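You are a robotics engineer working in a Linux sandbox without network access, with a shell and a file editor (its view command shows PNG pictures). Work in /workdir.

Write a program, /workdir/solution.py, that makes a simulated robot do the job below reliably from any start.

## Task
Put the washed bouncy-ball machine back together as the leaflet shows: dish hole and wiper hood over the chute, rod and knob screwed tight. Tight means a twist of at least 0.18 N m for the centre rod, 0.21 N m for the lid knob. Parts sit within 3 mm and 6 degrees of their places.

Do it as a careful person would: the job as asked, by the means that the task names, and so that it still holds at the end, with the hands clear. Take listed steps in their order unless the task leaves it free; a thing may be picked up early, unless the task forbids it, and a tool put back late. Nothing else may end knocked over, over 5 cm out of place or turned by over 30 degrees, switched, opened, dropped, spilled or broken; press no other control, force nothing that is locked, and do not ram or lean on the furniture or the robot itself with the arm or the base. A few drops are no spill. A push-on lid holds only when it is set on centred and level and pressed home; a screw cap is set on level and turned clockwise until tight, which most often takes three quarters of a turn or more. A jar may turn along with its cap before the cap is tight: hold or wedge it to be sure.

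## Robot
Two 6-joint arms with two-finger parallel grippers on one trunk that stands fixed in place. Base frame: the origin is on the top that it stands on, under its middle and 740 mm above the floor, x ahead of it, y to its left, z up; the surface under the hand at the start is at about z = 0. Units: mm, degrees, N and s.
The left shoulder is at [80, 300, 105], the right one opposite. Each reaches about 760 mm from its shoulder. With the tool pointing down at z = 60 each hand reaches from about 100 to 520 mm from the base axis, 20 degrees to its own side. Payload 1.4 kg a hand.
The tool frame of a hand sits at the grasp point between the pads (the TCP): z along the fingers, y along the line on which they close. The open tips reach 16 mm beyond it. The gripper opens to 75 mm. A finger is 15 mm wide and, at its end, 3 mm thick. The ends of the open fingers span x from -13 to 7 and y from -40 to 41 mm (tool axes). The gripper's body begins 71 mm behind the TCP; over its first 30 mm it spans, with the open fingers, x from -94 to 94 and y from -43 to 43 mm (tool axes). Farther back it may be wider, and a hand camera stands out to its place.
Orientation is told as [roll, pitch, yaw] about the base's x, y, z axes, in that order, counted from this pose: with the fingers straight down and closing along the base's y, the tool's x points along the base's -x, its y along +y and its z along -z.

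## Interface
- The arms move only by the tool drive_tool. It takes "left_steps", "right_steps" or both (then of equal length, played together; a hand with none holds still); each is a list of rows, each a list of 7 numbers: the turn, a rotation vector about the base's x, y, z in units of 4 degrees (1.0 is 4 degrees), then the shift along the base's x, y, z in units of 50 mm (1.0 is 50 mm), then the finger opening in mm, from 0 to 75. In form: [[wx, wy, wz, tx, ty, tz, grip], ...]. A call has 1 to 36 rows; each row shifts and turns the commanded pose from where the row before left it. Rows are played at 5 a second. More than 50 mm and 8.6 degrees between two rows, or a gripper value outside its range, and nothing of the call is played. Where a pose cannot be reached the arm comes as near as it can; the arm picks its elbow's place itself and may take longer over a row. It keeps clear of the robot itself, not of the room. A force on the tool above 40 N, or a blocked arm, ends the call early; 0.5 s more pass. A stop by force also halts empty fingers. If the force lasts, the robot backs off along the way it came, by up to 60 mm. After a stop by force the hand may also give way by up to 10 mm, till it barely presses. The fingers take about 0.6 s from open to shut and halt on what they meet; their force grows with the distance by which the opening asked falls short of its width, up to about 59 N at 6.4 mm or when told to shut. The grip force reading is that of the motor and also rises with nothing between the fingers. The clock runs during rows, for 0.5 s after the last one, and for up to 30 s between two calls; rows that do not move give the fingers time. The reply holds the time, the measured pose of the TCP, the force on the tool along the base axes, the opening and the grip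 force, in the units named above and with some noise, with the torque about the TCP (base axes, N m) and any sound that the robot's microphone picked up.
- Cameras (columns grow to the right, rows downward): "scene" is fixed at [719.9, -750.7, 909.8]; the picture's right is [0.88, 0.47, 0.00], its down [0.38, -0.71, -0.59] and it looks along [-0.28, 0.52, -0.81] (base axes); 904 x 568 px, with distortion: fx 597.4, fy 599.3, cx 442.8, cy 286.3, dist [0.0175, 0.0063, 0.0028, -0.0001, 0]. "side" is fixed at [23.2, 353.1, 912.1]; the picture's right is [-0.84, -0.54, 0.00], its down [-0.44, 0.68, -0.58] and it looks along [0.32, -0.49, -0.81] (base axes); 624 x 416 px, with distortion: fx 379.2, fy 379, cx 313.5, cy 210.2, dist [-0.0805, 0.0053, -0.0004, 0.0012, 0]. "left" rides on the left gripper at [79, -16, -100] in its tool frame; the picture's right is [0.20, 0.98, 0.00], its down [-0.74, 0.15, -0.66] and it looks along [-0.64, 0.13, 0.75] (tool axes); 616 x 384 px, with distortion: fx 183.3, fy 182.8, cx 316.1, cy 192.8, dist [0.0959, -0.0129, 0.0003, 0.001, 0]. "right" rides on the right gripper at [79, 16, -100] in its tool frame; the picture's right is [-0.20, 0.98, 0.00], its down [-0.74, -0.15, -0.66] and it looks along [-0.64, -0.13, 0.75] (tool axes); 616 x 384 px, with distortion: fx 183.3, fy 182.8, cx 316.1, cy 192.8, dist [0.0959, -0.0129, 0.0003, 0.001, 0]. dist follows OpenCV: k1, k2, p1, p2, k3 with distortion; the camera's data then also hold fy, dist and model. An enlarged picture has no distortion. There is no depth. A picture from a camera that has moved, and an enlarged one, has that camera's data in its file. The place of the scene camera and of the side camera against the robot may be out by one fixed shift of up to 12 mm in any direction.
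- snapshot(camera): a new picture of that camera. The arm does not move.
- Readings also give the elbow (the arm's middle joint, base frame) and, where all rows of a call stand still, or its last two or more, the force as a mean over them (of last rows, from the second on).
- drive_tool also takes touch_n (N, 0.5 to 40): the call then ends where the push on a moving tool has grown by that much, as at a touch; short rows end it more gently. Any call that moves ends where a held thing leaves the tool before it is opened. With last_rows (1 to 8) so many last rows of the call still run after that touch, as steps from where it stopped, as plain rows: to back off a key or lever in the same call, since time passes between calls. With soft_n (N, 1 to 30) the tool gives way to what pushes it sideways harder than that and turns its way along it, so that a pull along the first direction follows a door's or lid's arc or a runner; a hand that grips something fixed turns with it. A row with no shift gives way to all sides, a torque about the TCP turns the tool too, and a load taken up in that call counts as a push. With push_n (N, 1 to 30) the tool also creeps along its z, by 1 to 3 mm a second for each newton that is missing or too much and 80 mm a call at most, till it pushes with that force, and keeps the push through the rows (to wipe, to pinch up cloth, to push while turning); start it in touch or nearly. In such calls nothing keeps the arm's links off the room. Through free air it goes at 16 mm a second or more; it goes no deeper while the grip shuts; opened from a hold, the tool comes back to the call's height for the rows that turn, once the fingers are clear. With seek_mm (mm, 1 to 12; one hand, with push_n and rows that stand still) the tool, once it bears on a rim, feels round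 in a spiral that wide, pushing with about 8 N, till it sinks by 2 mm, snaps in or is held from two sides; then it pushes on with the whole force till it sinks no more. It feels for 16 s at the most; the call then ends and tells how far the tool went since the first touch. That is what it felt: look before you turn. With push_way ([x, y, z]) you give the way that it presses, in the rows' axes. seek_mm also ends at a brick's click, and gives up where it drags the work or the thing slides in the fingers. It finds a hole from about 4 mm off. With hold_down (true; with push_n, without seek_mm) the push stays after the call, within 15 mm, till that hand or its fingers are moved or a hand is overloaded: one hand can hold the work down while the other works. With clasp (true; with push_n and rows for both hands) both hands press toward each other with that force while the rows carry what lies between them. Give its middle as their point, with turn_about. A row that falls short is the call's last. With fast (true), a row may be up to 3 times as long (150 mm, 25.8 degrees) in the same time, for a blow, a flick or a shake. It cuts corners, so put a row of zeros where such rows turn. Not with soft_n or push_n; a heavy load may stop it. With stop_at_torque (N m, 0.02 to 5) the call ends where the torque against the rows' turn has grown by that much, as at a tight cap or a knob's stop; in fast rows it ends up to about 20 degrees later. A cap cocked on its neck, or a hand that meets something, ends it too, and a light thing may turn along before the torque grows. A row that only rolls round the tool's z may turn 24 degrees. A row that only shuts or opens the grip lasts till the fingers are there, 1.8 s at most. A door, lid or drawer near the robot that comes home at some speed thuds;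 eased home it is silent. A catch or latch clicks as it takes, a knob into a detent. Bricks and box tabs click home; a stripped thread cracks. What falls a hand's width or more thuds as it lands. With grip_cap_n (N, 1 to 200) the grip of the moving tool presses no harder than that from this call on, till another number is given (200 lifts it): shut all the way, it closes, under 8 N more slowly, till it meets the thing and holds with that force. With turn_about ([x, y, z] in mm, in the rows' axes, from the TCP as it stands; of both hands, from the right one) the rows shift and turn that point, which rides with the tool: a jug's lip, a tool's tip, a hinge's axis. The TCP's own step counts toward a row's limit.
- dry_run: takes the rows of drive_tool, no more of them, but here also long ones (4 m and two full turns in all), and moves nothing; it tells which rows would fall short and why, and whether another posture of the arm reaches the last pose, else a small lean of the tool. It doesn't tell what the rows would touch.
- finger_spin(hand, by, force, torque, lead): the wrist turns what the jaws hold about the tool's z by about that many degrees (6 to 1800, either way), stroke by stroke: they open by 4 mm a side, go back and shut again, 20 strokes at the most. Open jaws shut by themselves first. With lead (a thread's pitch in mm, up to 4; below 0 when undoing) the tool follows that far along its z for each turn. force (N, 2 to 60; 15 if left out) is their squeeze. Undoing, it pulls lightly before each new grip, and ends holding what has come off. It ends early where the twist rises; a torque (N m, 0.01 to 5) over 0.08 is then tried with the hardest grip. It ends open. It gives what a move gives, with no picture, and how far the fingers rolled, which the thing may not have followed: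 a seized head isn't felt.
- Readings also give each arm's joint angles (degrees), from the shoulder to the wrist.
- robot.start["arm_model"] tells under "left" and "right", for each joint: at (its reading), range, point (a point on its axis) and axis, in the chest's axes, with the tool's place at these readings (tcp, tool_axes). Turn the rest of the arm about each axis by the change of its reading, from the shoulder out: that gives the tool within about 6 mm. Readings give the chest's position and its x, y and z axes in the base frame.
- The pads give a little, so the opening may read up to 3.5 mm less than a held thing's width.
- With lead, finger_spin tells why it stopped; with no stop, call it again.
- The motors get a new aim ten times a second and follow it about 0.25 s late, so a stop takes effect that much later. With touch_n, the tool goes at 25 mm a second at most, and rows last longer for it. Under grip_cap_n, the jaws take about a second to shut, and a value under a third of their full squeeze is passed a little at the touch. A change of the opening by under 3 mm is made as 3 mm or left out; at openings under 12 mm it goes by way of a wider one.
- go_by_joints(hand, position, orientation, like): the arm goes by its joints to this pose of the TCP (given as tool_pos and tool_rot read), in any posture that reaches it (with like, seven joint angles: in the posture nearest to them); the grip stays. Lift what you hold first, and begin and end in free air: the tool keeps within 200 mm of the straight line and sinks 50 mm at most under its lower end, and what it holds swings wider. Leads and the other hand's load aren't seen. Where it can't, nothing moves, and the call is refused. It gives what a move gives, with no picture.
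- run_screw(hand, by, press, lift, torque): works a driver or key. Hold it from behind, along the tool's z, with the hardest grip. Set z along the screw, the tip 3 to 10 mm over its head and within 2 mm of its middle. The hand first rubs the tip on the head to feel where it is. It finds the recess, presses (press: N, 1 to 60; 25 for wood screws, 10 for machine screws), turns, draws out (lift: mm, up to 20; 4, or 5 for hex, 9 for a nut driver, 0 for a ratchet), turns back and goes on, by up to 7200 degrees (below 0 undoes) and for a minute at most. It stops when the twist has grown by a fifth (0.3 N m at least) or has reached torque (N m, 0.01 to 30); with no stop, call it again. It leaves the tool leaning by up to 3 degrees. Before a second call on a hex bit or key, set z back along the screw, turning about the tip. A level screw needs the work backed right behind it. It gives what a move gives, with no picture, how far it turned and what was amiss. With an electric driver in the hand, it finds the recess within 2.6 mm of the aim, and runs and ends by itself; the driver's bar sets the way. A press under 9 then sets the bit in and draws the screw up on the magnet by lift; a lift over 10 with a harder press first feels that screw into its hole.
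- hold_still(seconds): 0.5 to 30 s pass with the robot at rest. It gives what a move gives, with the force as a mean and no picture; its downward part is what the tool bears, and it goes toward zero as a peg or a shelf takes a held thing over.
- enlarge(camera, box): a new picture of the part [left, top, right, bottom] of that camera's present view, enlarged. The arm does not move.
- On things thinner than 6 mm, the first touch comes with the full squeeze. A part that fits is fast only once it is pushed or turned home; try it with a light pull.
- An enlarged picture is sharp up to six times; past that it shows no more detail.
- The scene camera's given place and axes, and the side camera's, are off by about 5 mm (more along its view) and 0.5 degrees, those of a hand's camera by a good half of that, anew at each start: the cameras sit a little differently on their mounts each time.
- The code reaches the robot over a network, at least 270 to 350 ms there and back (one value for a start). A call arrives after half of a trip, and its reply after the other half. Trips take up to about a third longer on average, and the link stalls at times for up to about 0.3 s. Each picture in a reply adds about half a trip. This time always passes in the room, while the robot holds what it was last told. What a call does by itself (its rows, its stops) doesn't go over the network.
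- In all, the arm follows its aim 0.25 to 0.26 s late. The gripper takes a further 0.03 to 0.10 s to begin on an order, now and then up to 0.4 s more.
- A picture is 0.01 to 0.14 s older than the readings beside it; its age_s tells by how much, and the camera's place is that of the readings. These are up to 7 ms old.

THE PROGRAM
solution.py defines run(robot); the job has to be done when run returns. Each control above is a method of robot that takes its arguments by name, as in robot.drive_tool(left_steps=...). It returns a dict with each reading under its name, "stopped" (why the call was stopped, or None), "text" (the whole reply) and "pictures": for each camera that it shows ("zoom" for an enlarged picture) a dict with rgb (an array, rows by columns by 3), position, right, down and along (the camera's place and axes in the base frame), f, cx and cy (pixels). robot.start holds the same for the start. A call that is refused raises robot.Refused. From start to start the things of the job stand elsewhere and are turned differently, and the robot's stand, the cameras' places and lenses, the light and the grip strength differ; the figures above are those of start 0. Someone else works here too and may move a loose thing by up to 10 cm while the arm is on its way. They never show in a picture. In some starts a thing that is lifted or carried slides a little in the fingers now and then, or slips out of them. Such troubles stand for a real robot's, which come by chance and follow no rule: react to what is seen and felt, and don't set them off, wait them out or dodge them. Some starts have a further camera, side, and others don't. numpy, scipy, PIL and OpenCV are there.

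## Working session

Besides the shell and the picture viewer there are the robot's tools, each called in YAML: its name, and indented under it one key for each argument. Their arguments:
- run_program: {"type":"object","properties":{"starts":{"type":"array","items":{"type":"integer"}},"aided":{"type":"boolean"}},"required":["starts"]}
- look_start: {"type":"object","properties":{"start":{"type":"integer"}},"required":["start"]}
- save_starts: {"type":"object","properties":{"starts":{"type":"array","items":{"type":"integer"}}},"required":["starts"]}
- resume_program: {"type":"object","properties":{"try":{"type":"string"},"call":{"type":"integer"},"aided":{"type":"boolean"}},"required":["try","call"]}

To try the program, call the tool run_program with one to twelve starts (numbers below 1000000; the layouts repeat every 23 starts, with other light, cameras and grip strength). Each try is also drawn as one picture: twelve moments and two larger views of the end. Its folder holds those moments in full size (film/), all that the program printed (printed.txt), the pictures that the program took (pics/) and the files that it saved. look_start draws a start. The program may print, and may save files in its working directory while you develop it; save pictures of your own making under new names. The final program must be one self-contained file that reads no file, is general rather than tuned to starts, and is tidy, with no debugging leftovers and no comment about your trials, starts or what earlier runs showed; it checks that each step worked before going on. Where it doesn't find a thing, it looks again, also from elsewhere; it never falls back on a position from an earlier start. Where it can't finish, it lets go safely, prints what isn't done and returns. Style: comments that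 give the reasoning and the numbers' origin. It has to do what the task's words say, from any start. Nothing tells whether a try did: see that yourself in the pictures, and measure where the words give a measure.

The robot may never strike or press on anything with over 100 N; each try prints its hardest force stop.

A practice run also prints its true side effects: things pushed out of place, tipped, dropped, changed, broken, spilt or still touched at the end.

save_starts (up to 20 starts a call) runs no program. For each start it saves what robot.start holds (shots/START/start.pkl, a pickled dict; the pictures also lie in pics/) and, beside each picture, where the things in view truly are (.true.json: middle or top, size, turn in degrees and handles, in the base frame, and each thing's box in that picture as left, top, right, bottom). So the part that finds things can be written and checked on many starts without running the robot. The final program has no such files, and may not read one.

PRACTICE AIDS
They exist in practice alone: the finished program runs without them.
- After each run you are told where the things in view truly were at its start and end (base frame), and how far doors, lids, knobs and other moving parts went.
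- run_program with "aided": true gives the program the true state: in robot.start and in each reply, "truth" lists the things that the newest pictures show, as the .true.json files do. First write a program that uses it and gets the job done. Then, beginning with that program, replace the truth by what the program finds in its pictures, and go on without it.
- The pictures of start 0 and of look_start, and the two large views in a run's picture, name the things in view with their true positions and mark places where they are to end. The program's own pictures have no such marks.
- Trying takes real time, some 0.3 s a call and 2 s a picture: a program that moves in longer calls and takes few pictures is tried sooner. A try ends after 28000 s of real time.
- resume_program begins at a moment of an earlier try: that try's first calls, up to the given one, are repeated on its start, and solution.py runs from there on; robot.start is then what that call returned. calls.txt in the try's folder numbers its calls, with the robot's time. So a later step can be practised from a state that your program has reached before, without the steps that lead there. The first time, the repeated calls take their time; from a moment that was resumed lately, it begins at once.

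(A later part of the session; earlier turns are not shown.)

```bash
cd /workdir; ls; ls src; wc -l src/*.py; cat dev.py; cat src/a_geo.py src/b_kin.py
```

```text
calib0.py
cams0.pkl
data0.py
dev.py
dims.json
dims.py
dims1.json
pics
runs
sheet.py
shots
solution.py
src
start0
view
a_geo.py
b_kin.py
c_shape.py
d_parts.py
e_view.py
f_fit.py
g_room.py
   80 src/a_geo.py
   71 src/b_kin.py
  132 src/c_shape.py
   85 src/d_parts.py
   94 src/e_view.py
  131 src/f_fit.py
  160 src/g_room.py
  753 total
import glob,pickle,json,sys,os
def load(*names):
    src=''.join(open('/workdir/src/'+f).read() for f in sorted(os.listdir('/workdir/src')) if f[0] in names and f.endswith('.py'))
    return src
def draw(view,items,scale=1,crop=None,gain=1.0):
    import cv2,numpy as np
    im=np.clip(view.rgb[...,::-1]*float(gain),0,255).astype(np.uint8)
    if scale!=1: im=cv2.resize(im,None,fx=scale,fy=scale,interpolation=cv2.INTER_CUBIC)
    for X,col in items:
        uv,_=view.project(X)
        for u in (uv+0.5)*scale-0.5:
            if abs(u).max()<5000: cv2.circle(im,(int(u[0]*16),int(u[1]*16)),10,col,-1,cv2.LINE_AA,4)
    return im
def tile(ims,cols,path,size=None):
    import cv2,numpy as np
    h=max(i.shape[0] for i in ims); w=max(i.shape[1] for i in ims)
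    if size: w,h=size; ims=[cv2.resize(i,(w,h),interpolation=cv2.INTER_AREA) for i in ims]
    ims=[np.pad(i,((0,h-i.shape[0]),(0,w-i.shape[1]),(0,0))) for i in ims]
    while len(ims)%cols: ims.append(np.zeros_like(ims[0]))
    cv2.imwrite(path,np.vstack([np.hstack(ims[i:i+cols]) for i in range(0,len(ims),cols)]))
import time

import cv2
import numpy as np
from scipy.spatial import ConvexHull
from scipy.spatial.transform import Rotation

UP = np.array([0.0, 0.0, 1.0])


# ---------------------------------------------------------------- poses
# A pose is a 4 x 4 matrix in mm. A twist is [turn (degrees), shift (mm)].

def pose(R=None, p=(0, 0, 0)):
    T = np.eye(4)
    if R is not None:
        T[:3, :3] = R
    T[:3, 3] = p
    return T


def turn(w):
    """Rotation matrix of a rotation vector in degrees."""
    return cv2.Rodrigues(np.radians(np.asarray(w, float)))[0]


def turn_of(R):
    return np.degrees(Rotation.from_matrix(R).as_rotvec())


def flat(x, y, z=0.0, yaw=0.0):
    return pose(turn([0, 0, yaw]), (x, y, z))


def inv(T):
    return pose(T[:3, :3].T, -T[:3, :3].T @ T[:3, 3])


def apply(T, X):
    return np.asarray(X, float) @ T[:3, :3].T + T[:3, 3]


def shifted(T, v):
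    return pose(T[:3, :3], T[:3, 3] + v)


def raised(T, dz):
    return shifted(T, UP * dz)


def twisted(T, d, about=None):
    """T after the twist d (base axes) about a point, by default its own origin."""
    c = T[:3, 3] if about is None else np.asarray(about, float)
    R = turn(d[:3])
    return pose(R @ T[:3, :3], R @ (T[:3, 3] - c) + c + d[3:])


def twist_to(A, B):
    """The twist about A's origin that takes A to B."""
    return np.r_[turn_of(B[:3, :3] @ A[:3, :3].T), B[:3, 3] - A[:3, 3]]


def yaw_of(T):
    return np.degrees(np.arctan2(T[1, 0] - T[0, 1], T[0, 0] + T[1, 1]))


def tilt_of(T):
    return np.degrees(np.arccos(np.clip(T[2, 2], -1, 1)))


def wrap(a, period=360.0):
    return (a + period / 2) % period - period / 2


def norm(v):
    return float(np.linalg.norm(v))


def unit(v):
    return v / np.maximum(np.linalg.norm(v, axis=-1, keepdims=True), 1e-9)


# ---------------------------------------------------------------- arm kinematics
# Link sizes as worked out from robot.start["arm_model"]. The six joints are counted in the
# right arm's sense; the left arm reports its 1st, 5th and 6th joint mirrored.

SIDES = ("left", "right")
BASE = {"left": np.array([60.0, 300.0, 105.0]), "right": np.array([60.0, -300.0, 105.0])}
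SHOULDER_OUT, UPPER, FORE, FORE_OFF, WRIST, HAND, TCP_OFF = 20.0, 264.0, 245.0, 60.0, 74.0, 166.3, 44.0
JOINT_RANGE = {"right": np.array([[-148, -88, 2, -88, -88, -118], [173, 118, 175, 88, 88, 118]], float),
               "left": np.array([[-173, -88, 2, -88, -88, -118], [148, 118, 175, 88, 88, 118]], float)}
TOOL_DOWN = np.diag([-1.0, 1.0, -1.0])


def joints_of(side, reading):
    q = np.delete(np.array(reading[side + "_joint angles"], float), 2) - [0, 0, 0, 0, 90, 0]
    return q * [-1, 1, 1, 1, -1, -1] if side == "left" else q


def tool_of(side, reading):
    R = Rotation.from_euler("xyz", reading[side + "_tool_rot"], degrees=True).as_matrix()
    return pose(R @ TOOL_DOWN, reading[side + "_tool_pos"])


def chain(side, q):
    """Frames (7, ..., 4, 4) of the six links, each with its origin on its joint, and of the tool."""
    q = np.radians(np.asarray(q, float))
    steps = ((2, BASE[side]), (1, (SHOULDER_OUT, 0, 0)), (1, (0, 0, UPPER)),
             (1, (-FORE_OFF, 0, FORE)), (0, (0, 0, WRIST)), (2, (0, 0, 0)))
    T, frames = np.eye(4), []
    for k, (axis, place) in enumerate(steps):
        i, j = (axis + 1) % 3, (axis + 2) % 3
        step = np.tile(pose(p=place), q.shape[:-1] + (1, 1))
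        step[..., i, i] = step[..., j, j] = np.cos(q[..., k])
        step[..., j, i] = np.sin(q[..., k])
        step[..., i, j] = -step[..., j, i]
        T = T @ step
        frames.append(T)
    return np.array(frames + [T @ pose(p=(TCP_OFF, 0, HAND))])


def jacobian(side, q):
    """The tool's twist for a degree of each joint."""
    frames = chain(side, q)
    axes = frames[np.arange(6), :3, [2, 1, 1, 1, 0, 2]]
    return np.vstack([axes.T, np.radians(np.cross(axes, frames[6, :3, 3] - frames[:6, :3, 3])).T])


def solve_joints(side, T):
    """Joint angles for tool poses (..., 4, 4), elbow up, and the least room to a joint's end."""
    x, z = T[..., :3, 0], T[..., :3, 2]
    w = T[..., :3, 3] - TCP_OFF * x - HAND * z - BASE[side]
    q1 = np.arctan2(w[..., 1], w[..., 0])
    c, s = np.cos(q1), np.sin(q1)
    ahead, across = (lambda v: c * v[..., 0] + s * v[..., 1]), (lambda v: c * v[..., 1] - s * v[..., 0])
    pitch = np.arctan2(ahead(z), z[..., 2]) % (2 * np.pi)
    q5 = -np.arcsin(np.clip(across(z), -1, 1))
    q6 = np.arctan2(across(x), across(T[..., :3, 1]))
    r = ahead(w) - SHOULDER_OUT - WRIST * np.sin(pitch)
    h = w[..., 2] - WRIST * np.cos(pitch)
    fore = np.hypot(FORE, FORE_OFF)
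    cos_bend = (r * r + h * h - UPPER ** 2 - fore ** 2) / (2 * UPPER * fore)
    bend = np.arccos(np.clip(cos_bend, -1, 1))
    q2 = np.arctan2(r, h) - np.arctan2(fore * np.sin(bend), UPPER + fore * np.cos(bend))
    q3 = bend + np.arctan2(FORE_OFF, FORE)
    q = np.degrees(np.stack([q1, q2, q3, pitch - q2 - q3, q5, q6], -1))
    low, high = JOINT_RANGE[side]
    room = np.minimum(q - low, high - q).min(-1)
    # A nearly straight elbow counts as a joint's end as well.
    room = np.minimum(room, np.degrees(bend) - 18)
    return q, np.where(np.abs(cos_bend) < 1, room, -90.0)
```

```bash
cd /workdir; cat src/c_shape.py src/d_parts.py
```

```text
# ---------------------------------------------------------------- solids and shapes
# A shape is a union of convex hulls and lathed solids. It gives three things: its edges (to
# fit it to pictures), its triangles (to tell what hides what) and distances (to keep clear).

STEP = 1.5  # mm between the samples on an edge


class Hull:
    def __init__(self, corners):
        h = ConvexHull(np.array(corners, float))
        self.tris = h.points[h.simplices]
        self.planes = np.unique(h.equations.round(6), axis=0)
        self.cones, pts, tan = [], [], []
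        for i, others in enumerate(h.neighbors):
            for k, j in enumerate(others):
                if i < j and h.equations[i, :3] @ h.equations[j, :3] < 0.999:
                    a, b = np.delete(self.tris[i], k, 0)
                    n = max(1, int(norm(b - a) / STEP))
                    pts.append(a + np.outer((np.arange(n) + 0.5) / n, b - a))
                    tan.append(np.tile(unit(b - a), (n, 1)))
        self.pts, self.tan = np.vstack(pts), np.vstack(tan)

    def distance(self, X):
        return (X @ self.planes[:, :3].T + self.planes[:, 3]).max(-1)


def ring(r, z, at=(0, 0)):
    """Samples and tangents of a level circle."""
    a = np.linspace(0, 2 * np.pi, max(12, int(2 * np.pi * r / STEP)), endpoint=False)
    c, s = np.cos(a), np.sin(a)
    return np.c_[at[0] + r * c, at[1] + r * s, z + 0 * a], np.c_[-s, c, 0 * a]


class Lathe:
    """A closed outline of (radius, z) corners, turned about the z axis."""

    def __init__(self, outline):
        self.a = np.array(outline, float)
        self.b = np.roll(self.a, -1, 0)
        n = 32 if self.a[:, 0].max() > 25 else 14
        angles = np.linspace(0, 2 * np.pi, n + 1)
        rim = lambda r, z: np.c_[r * np.cos(angles), r * np.sin(angles), z + 0 * angles]
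        tris, rings, self.cones = [], [], []
        for before, a, b in zip(np.roll(self.a, 1, 0), self.a, self.b):
            A, B = rim(*a), rim(*b)
            if a[0] > 0:
                tris.append(np.stack([A[:-1], A[1:], B[1:]], 1))
                if unit(a - before) @ unit(b - a) < 0.94:
                    rings.append(ring(*a))
            if b[0] > 0:
                tris.append(np.stack([A[:-1], B[1:], B[:-1]], 1))
            if a[1] != b[1] and min(a[0], b[0]) > 0:
                self.cones.append((*a, *b))
        self.tris = np.vstack(tris)
        self.pts, self.tan = (np.vstack(part) for part in zip(*rings))

    def distance(self, X):
        p = np.stack([np.hypot(X[..., 0], X[..., 1]), X[..., 2]], -1)[..., None, :] - self.a
        e = self.b - self.a
        t = np.clip((p * e).sum(-1) / (e * e).sum(-1), 0, 1)
        d = np.linalg.norm(p - t[..., None] * e, axis=-1)[..., self.a[:, 0] + self.b[:, 0] > 0].min(-1)
        spans = (p[..., 1] > 0) != (p[..., 1] > e[:, 1])
        outward = p[..., 0] < e[:, 0] * p[..., 1] / np.where(e[:, 1] == 0, 1, e[:, 1])
        return np.where((spans & outward).sum(-1) % 2 == 1, -d, d)


def box(x0, x1, y0, y1, z0, z1):
    return Hull([(x, y, z) for x in (x0, x1) for y in (y0, y1) for z in (z0, z1)])


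def prism(axis, outline, a, b):
    """A convex outline (in the two other axes, in their order) drawn out along an axis."""
    return Hull([np.insert(np.array(p, float), "xyz".index(axis), e) for p in outline for e in (a, b)])


class Shape:
    def __init__(self, solids, marks=(), clear=False):
        """marks: further (samples, tangents) that lie on the surface, such as the rims of holes."""
        self.solids, self.clear = solids, clear
        self.tris = np.vstack([s.tris for s in solids])
        self.cones = [c for s in solids for c in s.cones]
        pts, tan = np.vstack([s.pts for s in solids]), np.vstack([s.tan for s in solids])
        # Where solids meet flush, the material fills half or all of a small circle round the edge.
        u = unit(np.cross(tan, [0.31, 0.57, 0.76]))
        v = np.cross(tan, u)
        angles = np.linspace(0.05, 0.05 + 2 * np.pi, 24, endpoint=False)
        filled = sum(self.distance(pts + 0.05 * (np.cos(a) * u + np.sin(a) * v)) < 0 for a in angles)
        real = (filled != 12) & (filled < 24)
        self.pts = np.vstack([pts[real]] + [m[0] for m in marks])
        self.tan = np.vstack([tan[real]] + [m[1] for m in marks])
        corners = self.tris.reshape(-1, 3)
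        self.low, self.high = corners.min(0), corners.max(0)
        self.middle = (self.low + self.high) / 2
        self.radius = np.linalg.norm(corners - self.middle, axis=1).max()
        self.corners = corners[ConvexHull(corners).vertices]

    def distance(self, X):
        return np.min([s.distance(X) for s in self.solids], 0)

    def edges(self, eye):
        """Edge samples and tangents, with the outlines that round faces show to this eye."""
        pts, tan = [self.pts], [self.tan]
        far, bearing = np.hypot(eye[0], eye[1]), np.arctan2(eye[1], eye[0])
        for r0, z0, r1, z1 in self.cones:
            reach = (r0 + (r1 - r0) * (eye[2] - z0) / (z1 - z0)) / max(far, 1e-6)
            n = int(np.hypot(r1 - r0, z1 - z0) / STEP)
            if abs(reach) < 1 and n > 0:
                for a in (bearing - np.arccos(reach), bearing + np.arccos(reach)):
                    A, B = (np.array([r * np.cos(a), r * np.sin(a), z]) for r, z in ((r0, z0), (r1, z1)))
                    pts.append(A + np.outer((np.arange(n) + 0.5) / n, B - A))
                    tan.append(np.tile(unit(B - A), (n, 1)))
        return np.vstack(pts), np.vstack(tan)


def hidden(X, eye, tris, slack=1.2):
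    """Which points lie more than slack mm behind one of the triangles, seen from eye."""
    out = np.zeros(len(X), bool)
    if len(X) == 0 or len(tris) == 0:
        return out
    V = tris - eye
    det = np.linalg.det(V)
    V, det = V[np.abs(det) > 1], det[np.abs(det) > 1]
    # A ray meets a triangle where it is a mix of the rays to the corners with no negative share.
    rows = [(np.cross(V[:, (k + 1) % 3], V[:, (k + 2) % 3]) / det[:, None]).T.astype(np.float32) for k in range(3)]
    D = X - eye
    D = (D - slack * unit(D)).astype(np.float32)
    for i in range(0, len(X), 256):
        a, b, c = (D[i:i + 256] @ m for m in rows)
        out[i:i + 256] = ((np.minimum(np.minimum(a, b), c) > 0) & (a + b + c > 1)).any(1)
    return out


# ---------------------------------------------------------------- the machine's parts
# Sizes in mm, measured by fitting these outlines to enlarged pictures. Every part has its
# origin on the post's axis or in its own middle, level with its underside, and its front at -y.

def both(make):
    return [make(1), make(-1)]


def make_foot():
    # The plate's edges are rounded, so they show 0.6 mm inside its 140 x 156 x 12.
    solids = [box(-69.4, 69.4, -85.4, 69.4, 0.6, 11.4)]
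    for sx in (1, -1):  # four tapered pegs, which go inside the body's corners
        solids += both(lambda sy: Hull([(sx * x, sy * y, z) for z, ends in (
            (12, (40.1, 52.1)), (18, (40.1, 52.1)), (24, (42.6, 49.6))) for x in ends for y in ends]))
    fence = lambda at, out, top: [(at, 12), (at + 3 * out, 12), (at + 3 * out, top), (at + 2.1 * out, top)]
    solids += both(lambda s: prism("y", fence(28.6 * s, s, 19), 11.4, 46.6))  # the cup's frame
    solids += both(lambda s: prism("x", fence(29 + 14.6 * s, s, 19), -31.6, 31.6))
    solids += both(lambda s: prism("y", fence(19.6 * s, s, 16.5), -48, -16))  # the chute's rails and stops
    solids += both(lambda s: prism("x", fence(-44.6 + 32.5 * s, s, 16.5), -16, 16))
    return Shape(solids + make_post().solids)


def make_post():
    square = ((4.5, 141.5), (4.5, 149.4), (3.4, 153))
    return Shape([Lathe([(0, 12), (7, 12), (7, 139.8), (6.3, 141.5), (0, 141.5)]),
                  Hull([(x * w, y * w, z) for x in (1, -1) for y in (1, -1) for w, z in square]),
                  Lathe([(0, 153), (3, 153), (3, 163), (1.8, 164), (0, 164)])])


def make_cup():
    return Shape(both(lambda s: box(27.95 * s, 25.15 * s, -13.9, 13.9, 0, 35.8))
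                 + both(lambda s: box(-27.95, 27.95, 13.9 * s, 11.1 * s, 0, 35.8))
                 + [box(-27.95, 27.95, -13.9, 13.9, 0, 3)])


def make_chute():
    cheek = [(-32, 0), (32, 0), (32, 33), (-12.1, 33), (-32, 17.2)]
    return Shape(both(lambda s: prism("x", cheek, 19 * s, 16 * s))
                 + [prism("x", [(-32, 0), (32, 0), (32, 22), (-32, 3.2)], -16, 16), box(-16, 16, -32, -29.5, 0, 16.8)])


def make_body():
    a, b = 56, 52.6
    slot = lambda s: [(a * s, 43.8), (26 * s, 43.8), (26 * s, 95), (28 * s, 100), (a * s, 100)]
    door = lambda s: [(a * s, 43.8), (20.2 * s, 43.8), (20.2 * s, 4), (22.2 * s, 0), (a * s, 0)]
    return Shape(both(lambda s: box(a * s, b * s, -a, a, 0, 100))
                 + [box(-a, a, b, a, 0, 100), box(-30, 30, -a, -b, 36, 43.8)]
                 + both(lambda s: prism("y", slot(s), -a, -b)) + both(lambda s: prism("y", door(s), -a, -b)))


def make_mechanism():
    back = [(5.3, 0), (7.5, 0), (7.5, 53.9), (3.4, 53.9), (3.4, 5)]
    return Shape([box(-31, 31, -4.6, -1.1, 0, 53.9), box(-25.4, 25.4, -1.1, 3.4, 0.5, 53.9), prism("x", back, -31, 31),
                  box(-19.2, 19.2, -18.7, -13.8, 23, 30.6), box(-13.7, 13.7, -4.66, -4.6, 45.8, 49.6)]
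                 + both(lambda s: box(16.1 * s, 24.9 * s, 7.5, 20, 0, 43.5)))


def make_dish():
    wall = [(52.4, 10.8), (61.5, 10.8), (61.5, 38), (59.2, 38), (58.5, 33), (58.5, 23.5), (52.4, 23.5)]
    return Shape([box(-62, 62, -62, 62, 7.3, 10.8), box(-51, 51, -51, 51, 0, 7.3), Lathe(wall)],
                 [ring(7.5, 10.8), ring(14.4, 10.8, (0, -33))])


def make_wheel():
    return Shape([Lathe([(7.4, 0), (51.3, 0), (51.3, 12.1), (14, 12.1), (14, 23.8), (7.4, 23.8)])],
                 [ring(14.3, 12.1, at) for at in ((33, 0), (0, 33), (-33, 0))])


def make_wiper():
    hood = [(x * s, y) for s in (1, -1) for x, y in ((13, -13), (22, -20), (22, -44.2), (11.8, -49.2))]
    return Shape(both(lambda s: box(13 * s, 4.8 * s, -13, 13, 11, 23)) + both(lambda s: box(-13, 13, 13 * s, 4.8 * s, 11, 23))
                 + [prism("z", hood, 11, 13.8), box(-7.9, 7.9, 13, 40, 11, 13.8), box(-1.9, 1.9, 20, 39, 0, 11)]
                 + both(lambda s: box(18 * s, 22 * s, -43, -21, 0, 11)))


SHAPES = {
    "foot": make_foot(), "cup": make_cup(), "chute": make_chute(), "body": make_body(),
    "mechanism": make_mechanism(), "dish": make_dish(), "wheel": make_wheel(), "wiper": make_wiper(),
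    "rod": Shape([Lathe([(0, 0), (13, 0), (13, 16), (4, 19.3), (4, 113), (2.9, 115), (0, 115)])]),
    "globe": Shape([Lathe([(54.1, 0), (56.7, 0), (56.7, 100), (54.1, 100)])], clear=True),
    "lid": Shape([Lathe([(4.5, 0), (61.5, 0), (61.5, 9.5), (18, 19), (18, 30.7), (16.5, 32), (4.5, 32)])]),
    "knob": Shape([Lathe([(0, 0), (9, 0), (9, 5), (15.7, 5), (15.7, 17.3), (14.1, 20), (0, 20)])]),
}
```

```bash
cd /workdir; cat src/e_view.py src/f_fit.py
```

```text
# ---------------------------------------------------------------- pictures

class View:
    """An enlarged (so undistorted) picture; told is the camera's pose as the robot reports it."""

    def __init__(self, camera, picture):
        self.camera, self.rgb = camera, picture["rgb"]
        self.f, self.centre = picture["f"], np.array([picture["cx"], picture["cy"]], float)
        axes = np.c_[picture["right"], picture["down"], picture["along"]]
        self.told = pose(Rotation.from_matrix(axes).as_matrix(), picture["position"])
        self.T = self.told
        self.size = np.array(self.rgb.shape[1::-1])
        self.blockers = np.zeros((0, 3, 3))
        # Edges are measured against the brightness round them; the 25 keeps grain in the dark from counting.
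        self.smooth = cv2.GaussianBlur(self.rgb.astype(np.float32) + 25, (0, 0), 0.9)

    def project(self, X):
        x = (np.asarray(X, float) - self.T[:3, 3]) @ self.T[:3, :3]
        depth = np.maximum(x[..., 2], 1.0)
        return x[..., :2] / depth[..., None] * self.f + self.centre, depth

    def ray(self, uv):
        uv = (np.asarray(uv, float) - self.centre) / self.f
        return np.concatenate([uv, np.ones_like(uv[..., :1])], -1) @ self.T[:3, :3].T

    def on_level(self, uv, z):
        d = self.ray(uv)
        return self.T[:3, 3] + d * ((z - self.T[2, 3]) / np.minimum(d[..., 2:], -1e-3))

    def shows(self, uv, border=3):
        return ((uv > border) & (uv < self.size - 1 - border)).all(-1)

    def outline(self, shape, T, others=(), most=600):
        """Visible edge samples of a shape: their points in its frame and their normals in the picture."""
        back = inv(T)
        eye = apply(back, self.T[:3, 3])
        pts, tan = shape.edges(eye)
        if len(pts) > 2 * most:
            pick = np.linspace(0, len(pts) - 1, 2 * most).astype(int)
            pts, tan = pts[pick], tan[pick]
        uv, depth = self.project(apply(T, pts))
        along = self.project(apply(T, pts + tan))[0] - uv
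        # Edges seen nearly end on have no clear direction.
        keep = self.shows(uv) & (depth > 20) & (np.linalg.norm(along, axis=1) * depth > 0.3 * self.f)
        if not shape.clear:
            keep[keep] = ~hidden(pts[keep], eye, shape.tris)
        for tris in (self.blockers, *others):
            keep[keep] = ~hidden(apply(T, pts[keep]), self.T[:3, 3], tris)
        return pts[keep], unit(along[keep])[:, ::-1] * [1, -1]

    def edges_across(self, uv, normal, reach, count=4):
        """The strongest edges on a line across each sample: their offsets (px) and strengths (0 to 1)."""
        s = np.arange(-reach - 2, reach + 3, dtype=np.float32)
        line = (uv[:, None] + s[:, None] * normal[:, None]).astype(np.float32)
        side = (normal[:, None, ::-1] * [1, -1]).astype(np.float32)
        level = sum(cv2.remap(self.smooth, line + k * side, None, cv2.INTER_LINEAR, borderMode=cv2.BORDER_REPLICATE)
                    for k in (-4, -2, 0, 2, 4)) / 5
        d = (level[:, 2:] - level[:, :-2]) / 2
        # Grain and soft shadows are mostly grey, so a change of hue counts double.
        grey = d.mean(-1, keepdims=True)
        g = np.sqrt(grey[..., 0] ** 2 + 4 * ((d - grey) ** 2).mean(-1))
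        a, b, c = g[:, :-2], g[:, 1:-1], g[:, 2:]
        peak = np.where((b > a) & (b >= c), b, 0) / level[:, 2:-2].mean(-1)
        offset = s[2:-2] + 0.5 * (a - c) / np.minimum(a - 2 * b + c, -1e-6)
        best = np.argsort(-peak, axis=1)[:, :count]
        peak = np.take_along_axis(peak, best, 1) ** 3
        return np.where(peak > 0, np.take_along_axis(offset, best, 1), 0), peak / (peak + FAINT ** 3)

    def directions(self, shrink, blur=1.0):
        """Edge directions as unit vectors of the doubled angle, in a picture shrunk that many times."""
        small = np.log(cv2.resize(self.smooth, None, fx=1 / shrink, fy=1 / shrink, interpolation=cv2.INTER_AREA))
        small = 2 * small - small.mean(-1, keepdims=True)
        gx, gy = (cv2.Scharr(small, cv2.CV_32F, i, 1 - i, scale=1 / 32) for i in (1, 0))
        J = np.dstack([(gx * gx - gy * gy).mean(-1), 2 * (gx * gy).mean(-1)])
        power = (gx * gx + gy * gy).mean(-1)
        # Measured against the neighbourhood, a strong edge is no wider than a faint one.
        J /= (0.5 * power + cv2.GaussianBlur(power, (0, 0), 1.5) + (1.3 * FAINT) ** 2)[..., None]
        return cv2.GaussianBlur(J, (0, 0), blur)

    def slide(self, field, shrink, uv, normal, reach):
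        """How well an outline matches the direction field at each shift of up to reach field pixels."""
        at = np.rint((uv + 0.5) / shrink - 0.5).astype(int)
        low = at.min(0)
        stamp = np.zeros((*(at.max(0) - low + 1)[::-1], 2), np.float32)
        doubled = np.c_[normal[:, 0] ** 2 - normal[:, 1] ** 2, 2 * normal[:, 0] * normal[:, 1]]
        np.add.at(stamp, tuple((at - low).T[::-1]), doubled / len(uv))
        move = np.float32([[1, 0, reach - low[0]], [0, 1, reach - low[1]]])
        part = cv2.warpAffine(field, move, (stamp.shape[1] + 2 * reach, stamp.shape[0] + 2 * reach), flags=0)
        return cv2.matchTemplate(part, stamp, cv2.TM_CCORR)


FAINT = 0.012  # change of log brightness per pixel at which an edge counts half


# ---------------------------------------------------------------- fitting shapes to pictures

def spread(tilt, yaw, xy, z):
    """Covariance of a twist, from standard deviations in degrees and mm."""
    return np.diag(np.square([tilt, tilt, yaw, xy, xy, z]))


def lever(d):
    """Maps a twist about a point to the same motion about that point plus d."""
    A = np.eye(6)
    A[3:, :3] = np.radians(np.cross(np.eye(3), d)).T
    return A


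class Sight:
    """One thing in one picture: the model's edge samples and the picture's edges near them."""

    def __init__(self, view, camera, thing, shape):
        self.view, self.camera, self.thing, self.shape = view, camera, thing, shape
        self.pts = np.zeros((0, 3))
        self.match = 0.0

    def search(self, T, reach, others):
        self.pts, self.normal = self.view.outline(self.shape, T, others)
        if len(self.pts) < 12:
            self.pts = self.pts[:0]
            return
        self.uv, depth = self.view.project(apply(T, self.pts))
        self.px = self.view.f / np.median(depth)
        self.offsets, self.strength = self.view.edges_across(self.uv, self.normal, int(reach * self.px) + 3)

    def rows(self, T, width):
        """Weighted misses and their change with a twist of the thing. width: tolerance in mm."""
        view = self.view
        X = apply(T, self.pts)
        uv, depth = view.project(X)
        miss = self.offsets - ((uv - self.uv) * self.normal).sum(1)[:, None]
        near = self.strength * np.exp(-0.5 * (miss / max(width * self.px, 0.9)) ** 2)
        total = near.sum(1)
        miss = (near * miss).sum(1) / (total + 1e-9)
        self.weight = total / (total + 0.15)
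        self.match = float(near.max(1).mean())
        g = np.c_[self.normal * view.f, -(self.normal * (uv - view.centre)).sum(1)] / depth[:, None] @ view.T[:3, :3].T
        J = np.c_[np.radians(np.cross(X - T[:3, 3], g)), g]
        # Errors of the model and of the edges run along whole edges, so many samples count as few.
        sigma = np.hypot(max(0.12, 0.4 * width) * self.px, 0.35) * np.sqrt(max(1.0, len(X) / 60))
        scale = np.sqrt(self.weight) / sigma
        return J * scale[:, None], miss * scale


class Fit:
    """Poses of cameras and things, found together from pictures and from what is known beforehand."""

    def __init__(self):
        self.poses, self.ties, self.sights, self.shapes = {}, [], [], {}

    def add(self, name, T, cov=None, shape=None):
        self.poses[name] = T
        if shape is not None:
            self.shapes[name] = shape
        if cov is not None:
            self.tie(name, None, T, cov)

    def tie(self, name, other, T, cov):
        """name lies at T in the frame of other (or of the base), give or take cov."""
        self.ties.append((name, other, T, np.linalg.inv(np.linalg.cholesky(cov))))

    def see(self, view, camera, things):
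        self.sights += [Sight(view, camera, thing, self.shapes[thing]) for thing in things]

    def search(self, reach):
        tris = {name: apply(self.poses[name], shape.tris) for name, shape in self.shapes.items() if not shape.clear}
        for s in self.sights:
            s.view.T = self.poses[s.camera]
            toward = lambda n: apply(self.poses[n], self.shapes[n].middle) - s.view.T[:3, 3]
            size = lambda n: np.arcsin(min(1.0, self.shapes[n].radius / norm(toward(n))))
            others = [tris[n] for n in tris if n != s.thing and
                      unit(toward(n)) @ unit(toward(s.thing)) > np.cos(size(n) + size(s.thing))]
            s.search(self.poses[s.thing], reach, others)

    def equations(self, width):
        self.at = {name: slice(6 * i, 6 * i + 6) for i, name in enumerate(self.poses)}
        n = 6 * len(self.at)
        H, b = np.eye(n) * 1e-9, np.zeros(n)

        def put(J, miss, name, other):
            blocks = [(self.at[name], J)]
            if other is not None:
                blocks.append((self.at[other], -J @ lever(self.poses[name][:3, 3] - self.poses[other][:3, 3])))
            for i, Ji in blocks:
                b[i] += Ji.T @ miss
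                for j, Jj in blocks:
                    H[i, j] += Ji.T @ Jj

        self.strain = 0.0
        for name, other, T, W in self.ties:
            miss = W @ twist_to(self.poses[name], T if other is None else self.poses[other] @ T)
            self.strain += miss @ miss
            put(W, miss, name, other)
        for s in self.sights:
            s.view.T = self.poses[s.camera]
            if len(s.pts):
                put(*s.rows(self.poses[s.thing], width), s.thing, s.camera)
        return H, b

    def solve(self, start=2.5):
        """Pulls the models onto the pictures' edges, from about start mm off."""
        for widths in ((start, start, 0.7 * start, 0.5 * start), (0.4 * start, 0.6, 0.45, 0.3, 0.3, 0.25, 0.25)):
            self.search(2.5 * widths[0])
            for width in widths:
                H, b = self.equations(width)
                step = np.linalg.solve(H, b)
                for name, i in self.at.items():
                    self.poses[name] = twisted(self.poses[name], step[i])
        self.covariance = np.linalg.inv(self.equations(0.25)[0])
        return self

    def cov(self, name, other=None):
        """Covariance of a pose, or of a pose as seen from another."""
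        J = np.zeros((6, len(self.covariance)))
        J[:, self.at[name]] = np.eye(6)
        if other is not None:
            J[:, self.at[other]] = -lever(self.poses[name][:3, 3] - self.poses[other][:3, 3])
        return J @ self.covariance @ J.T

    def match(self, thing, camera=None):
        """The share of a thing's visible edges that the pictures bear out."""
        seen = [s for s in self.sights if s.thing == thing and camera in (None, s.camera)]
        return sum(s.match * len(s.pts) for s in seen) / max(1, sum(len(s.pts) for s in seen))
```

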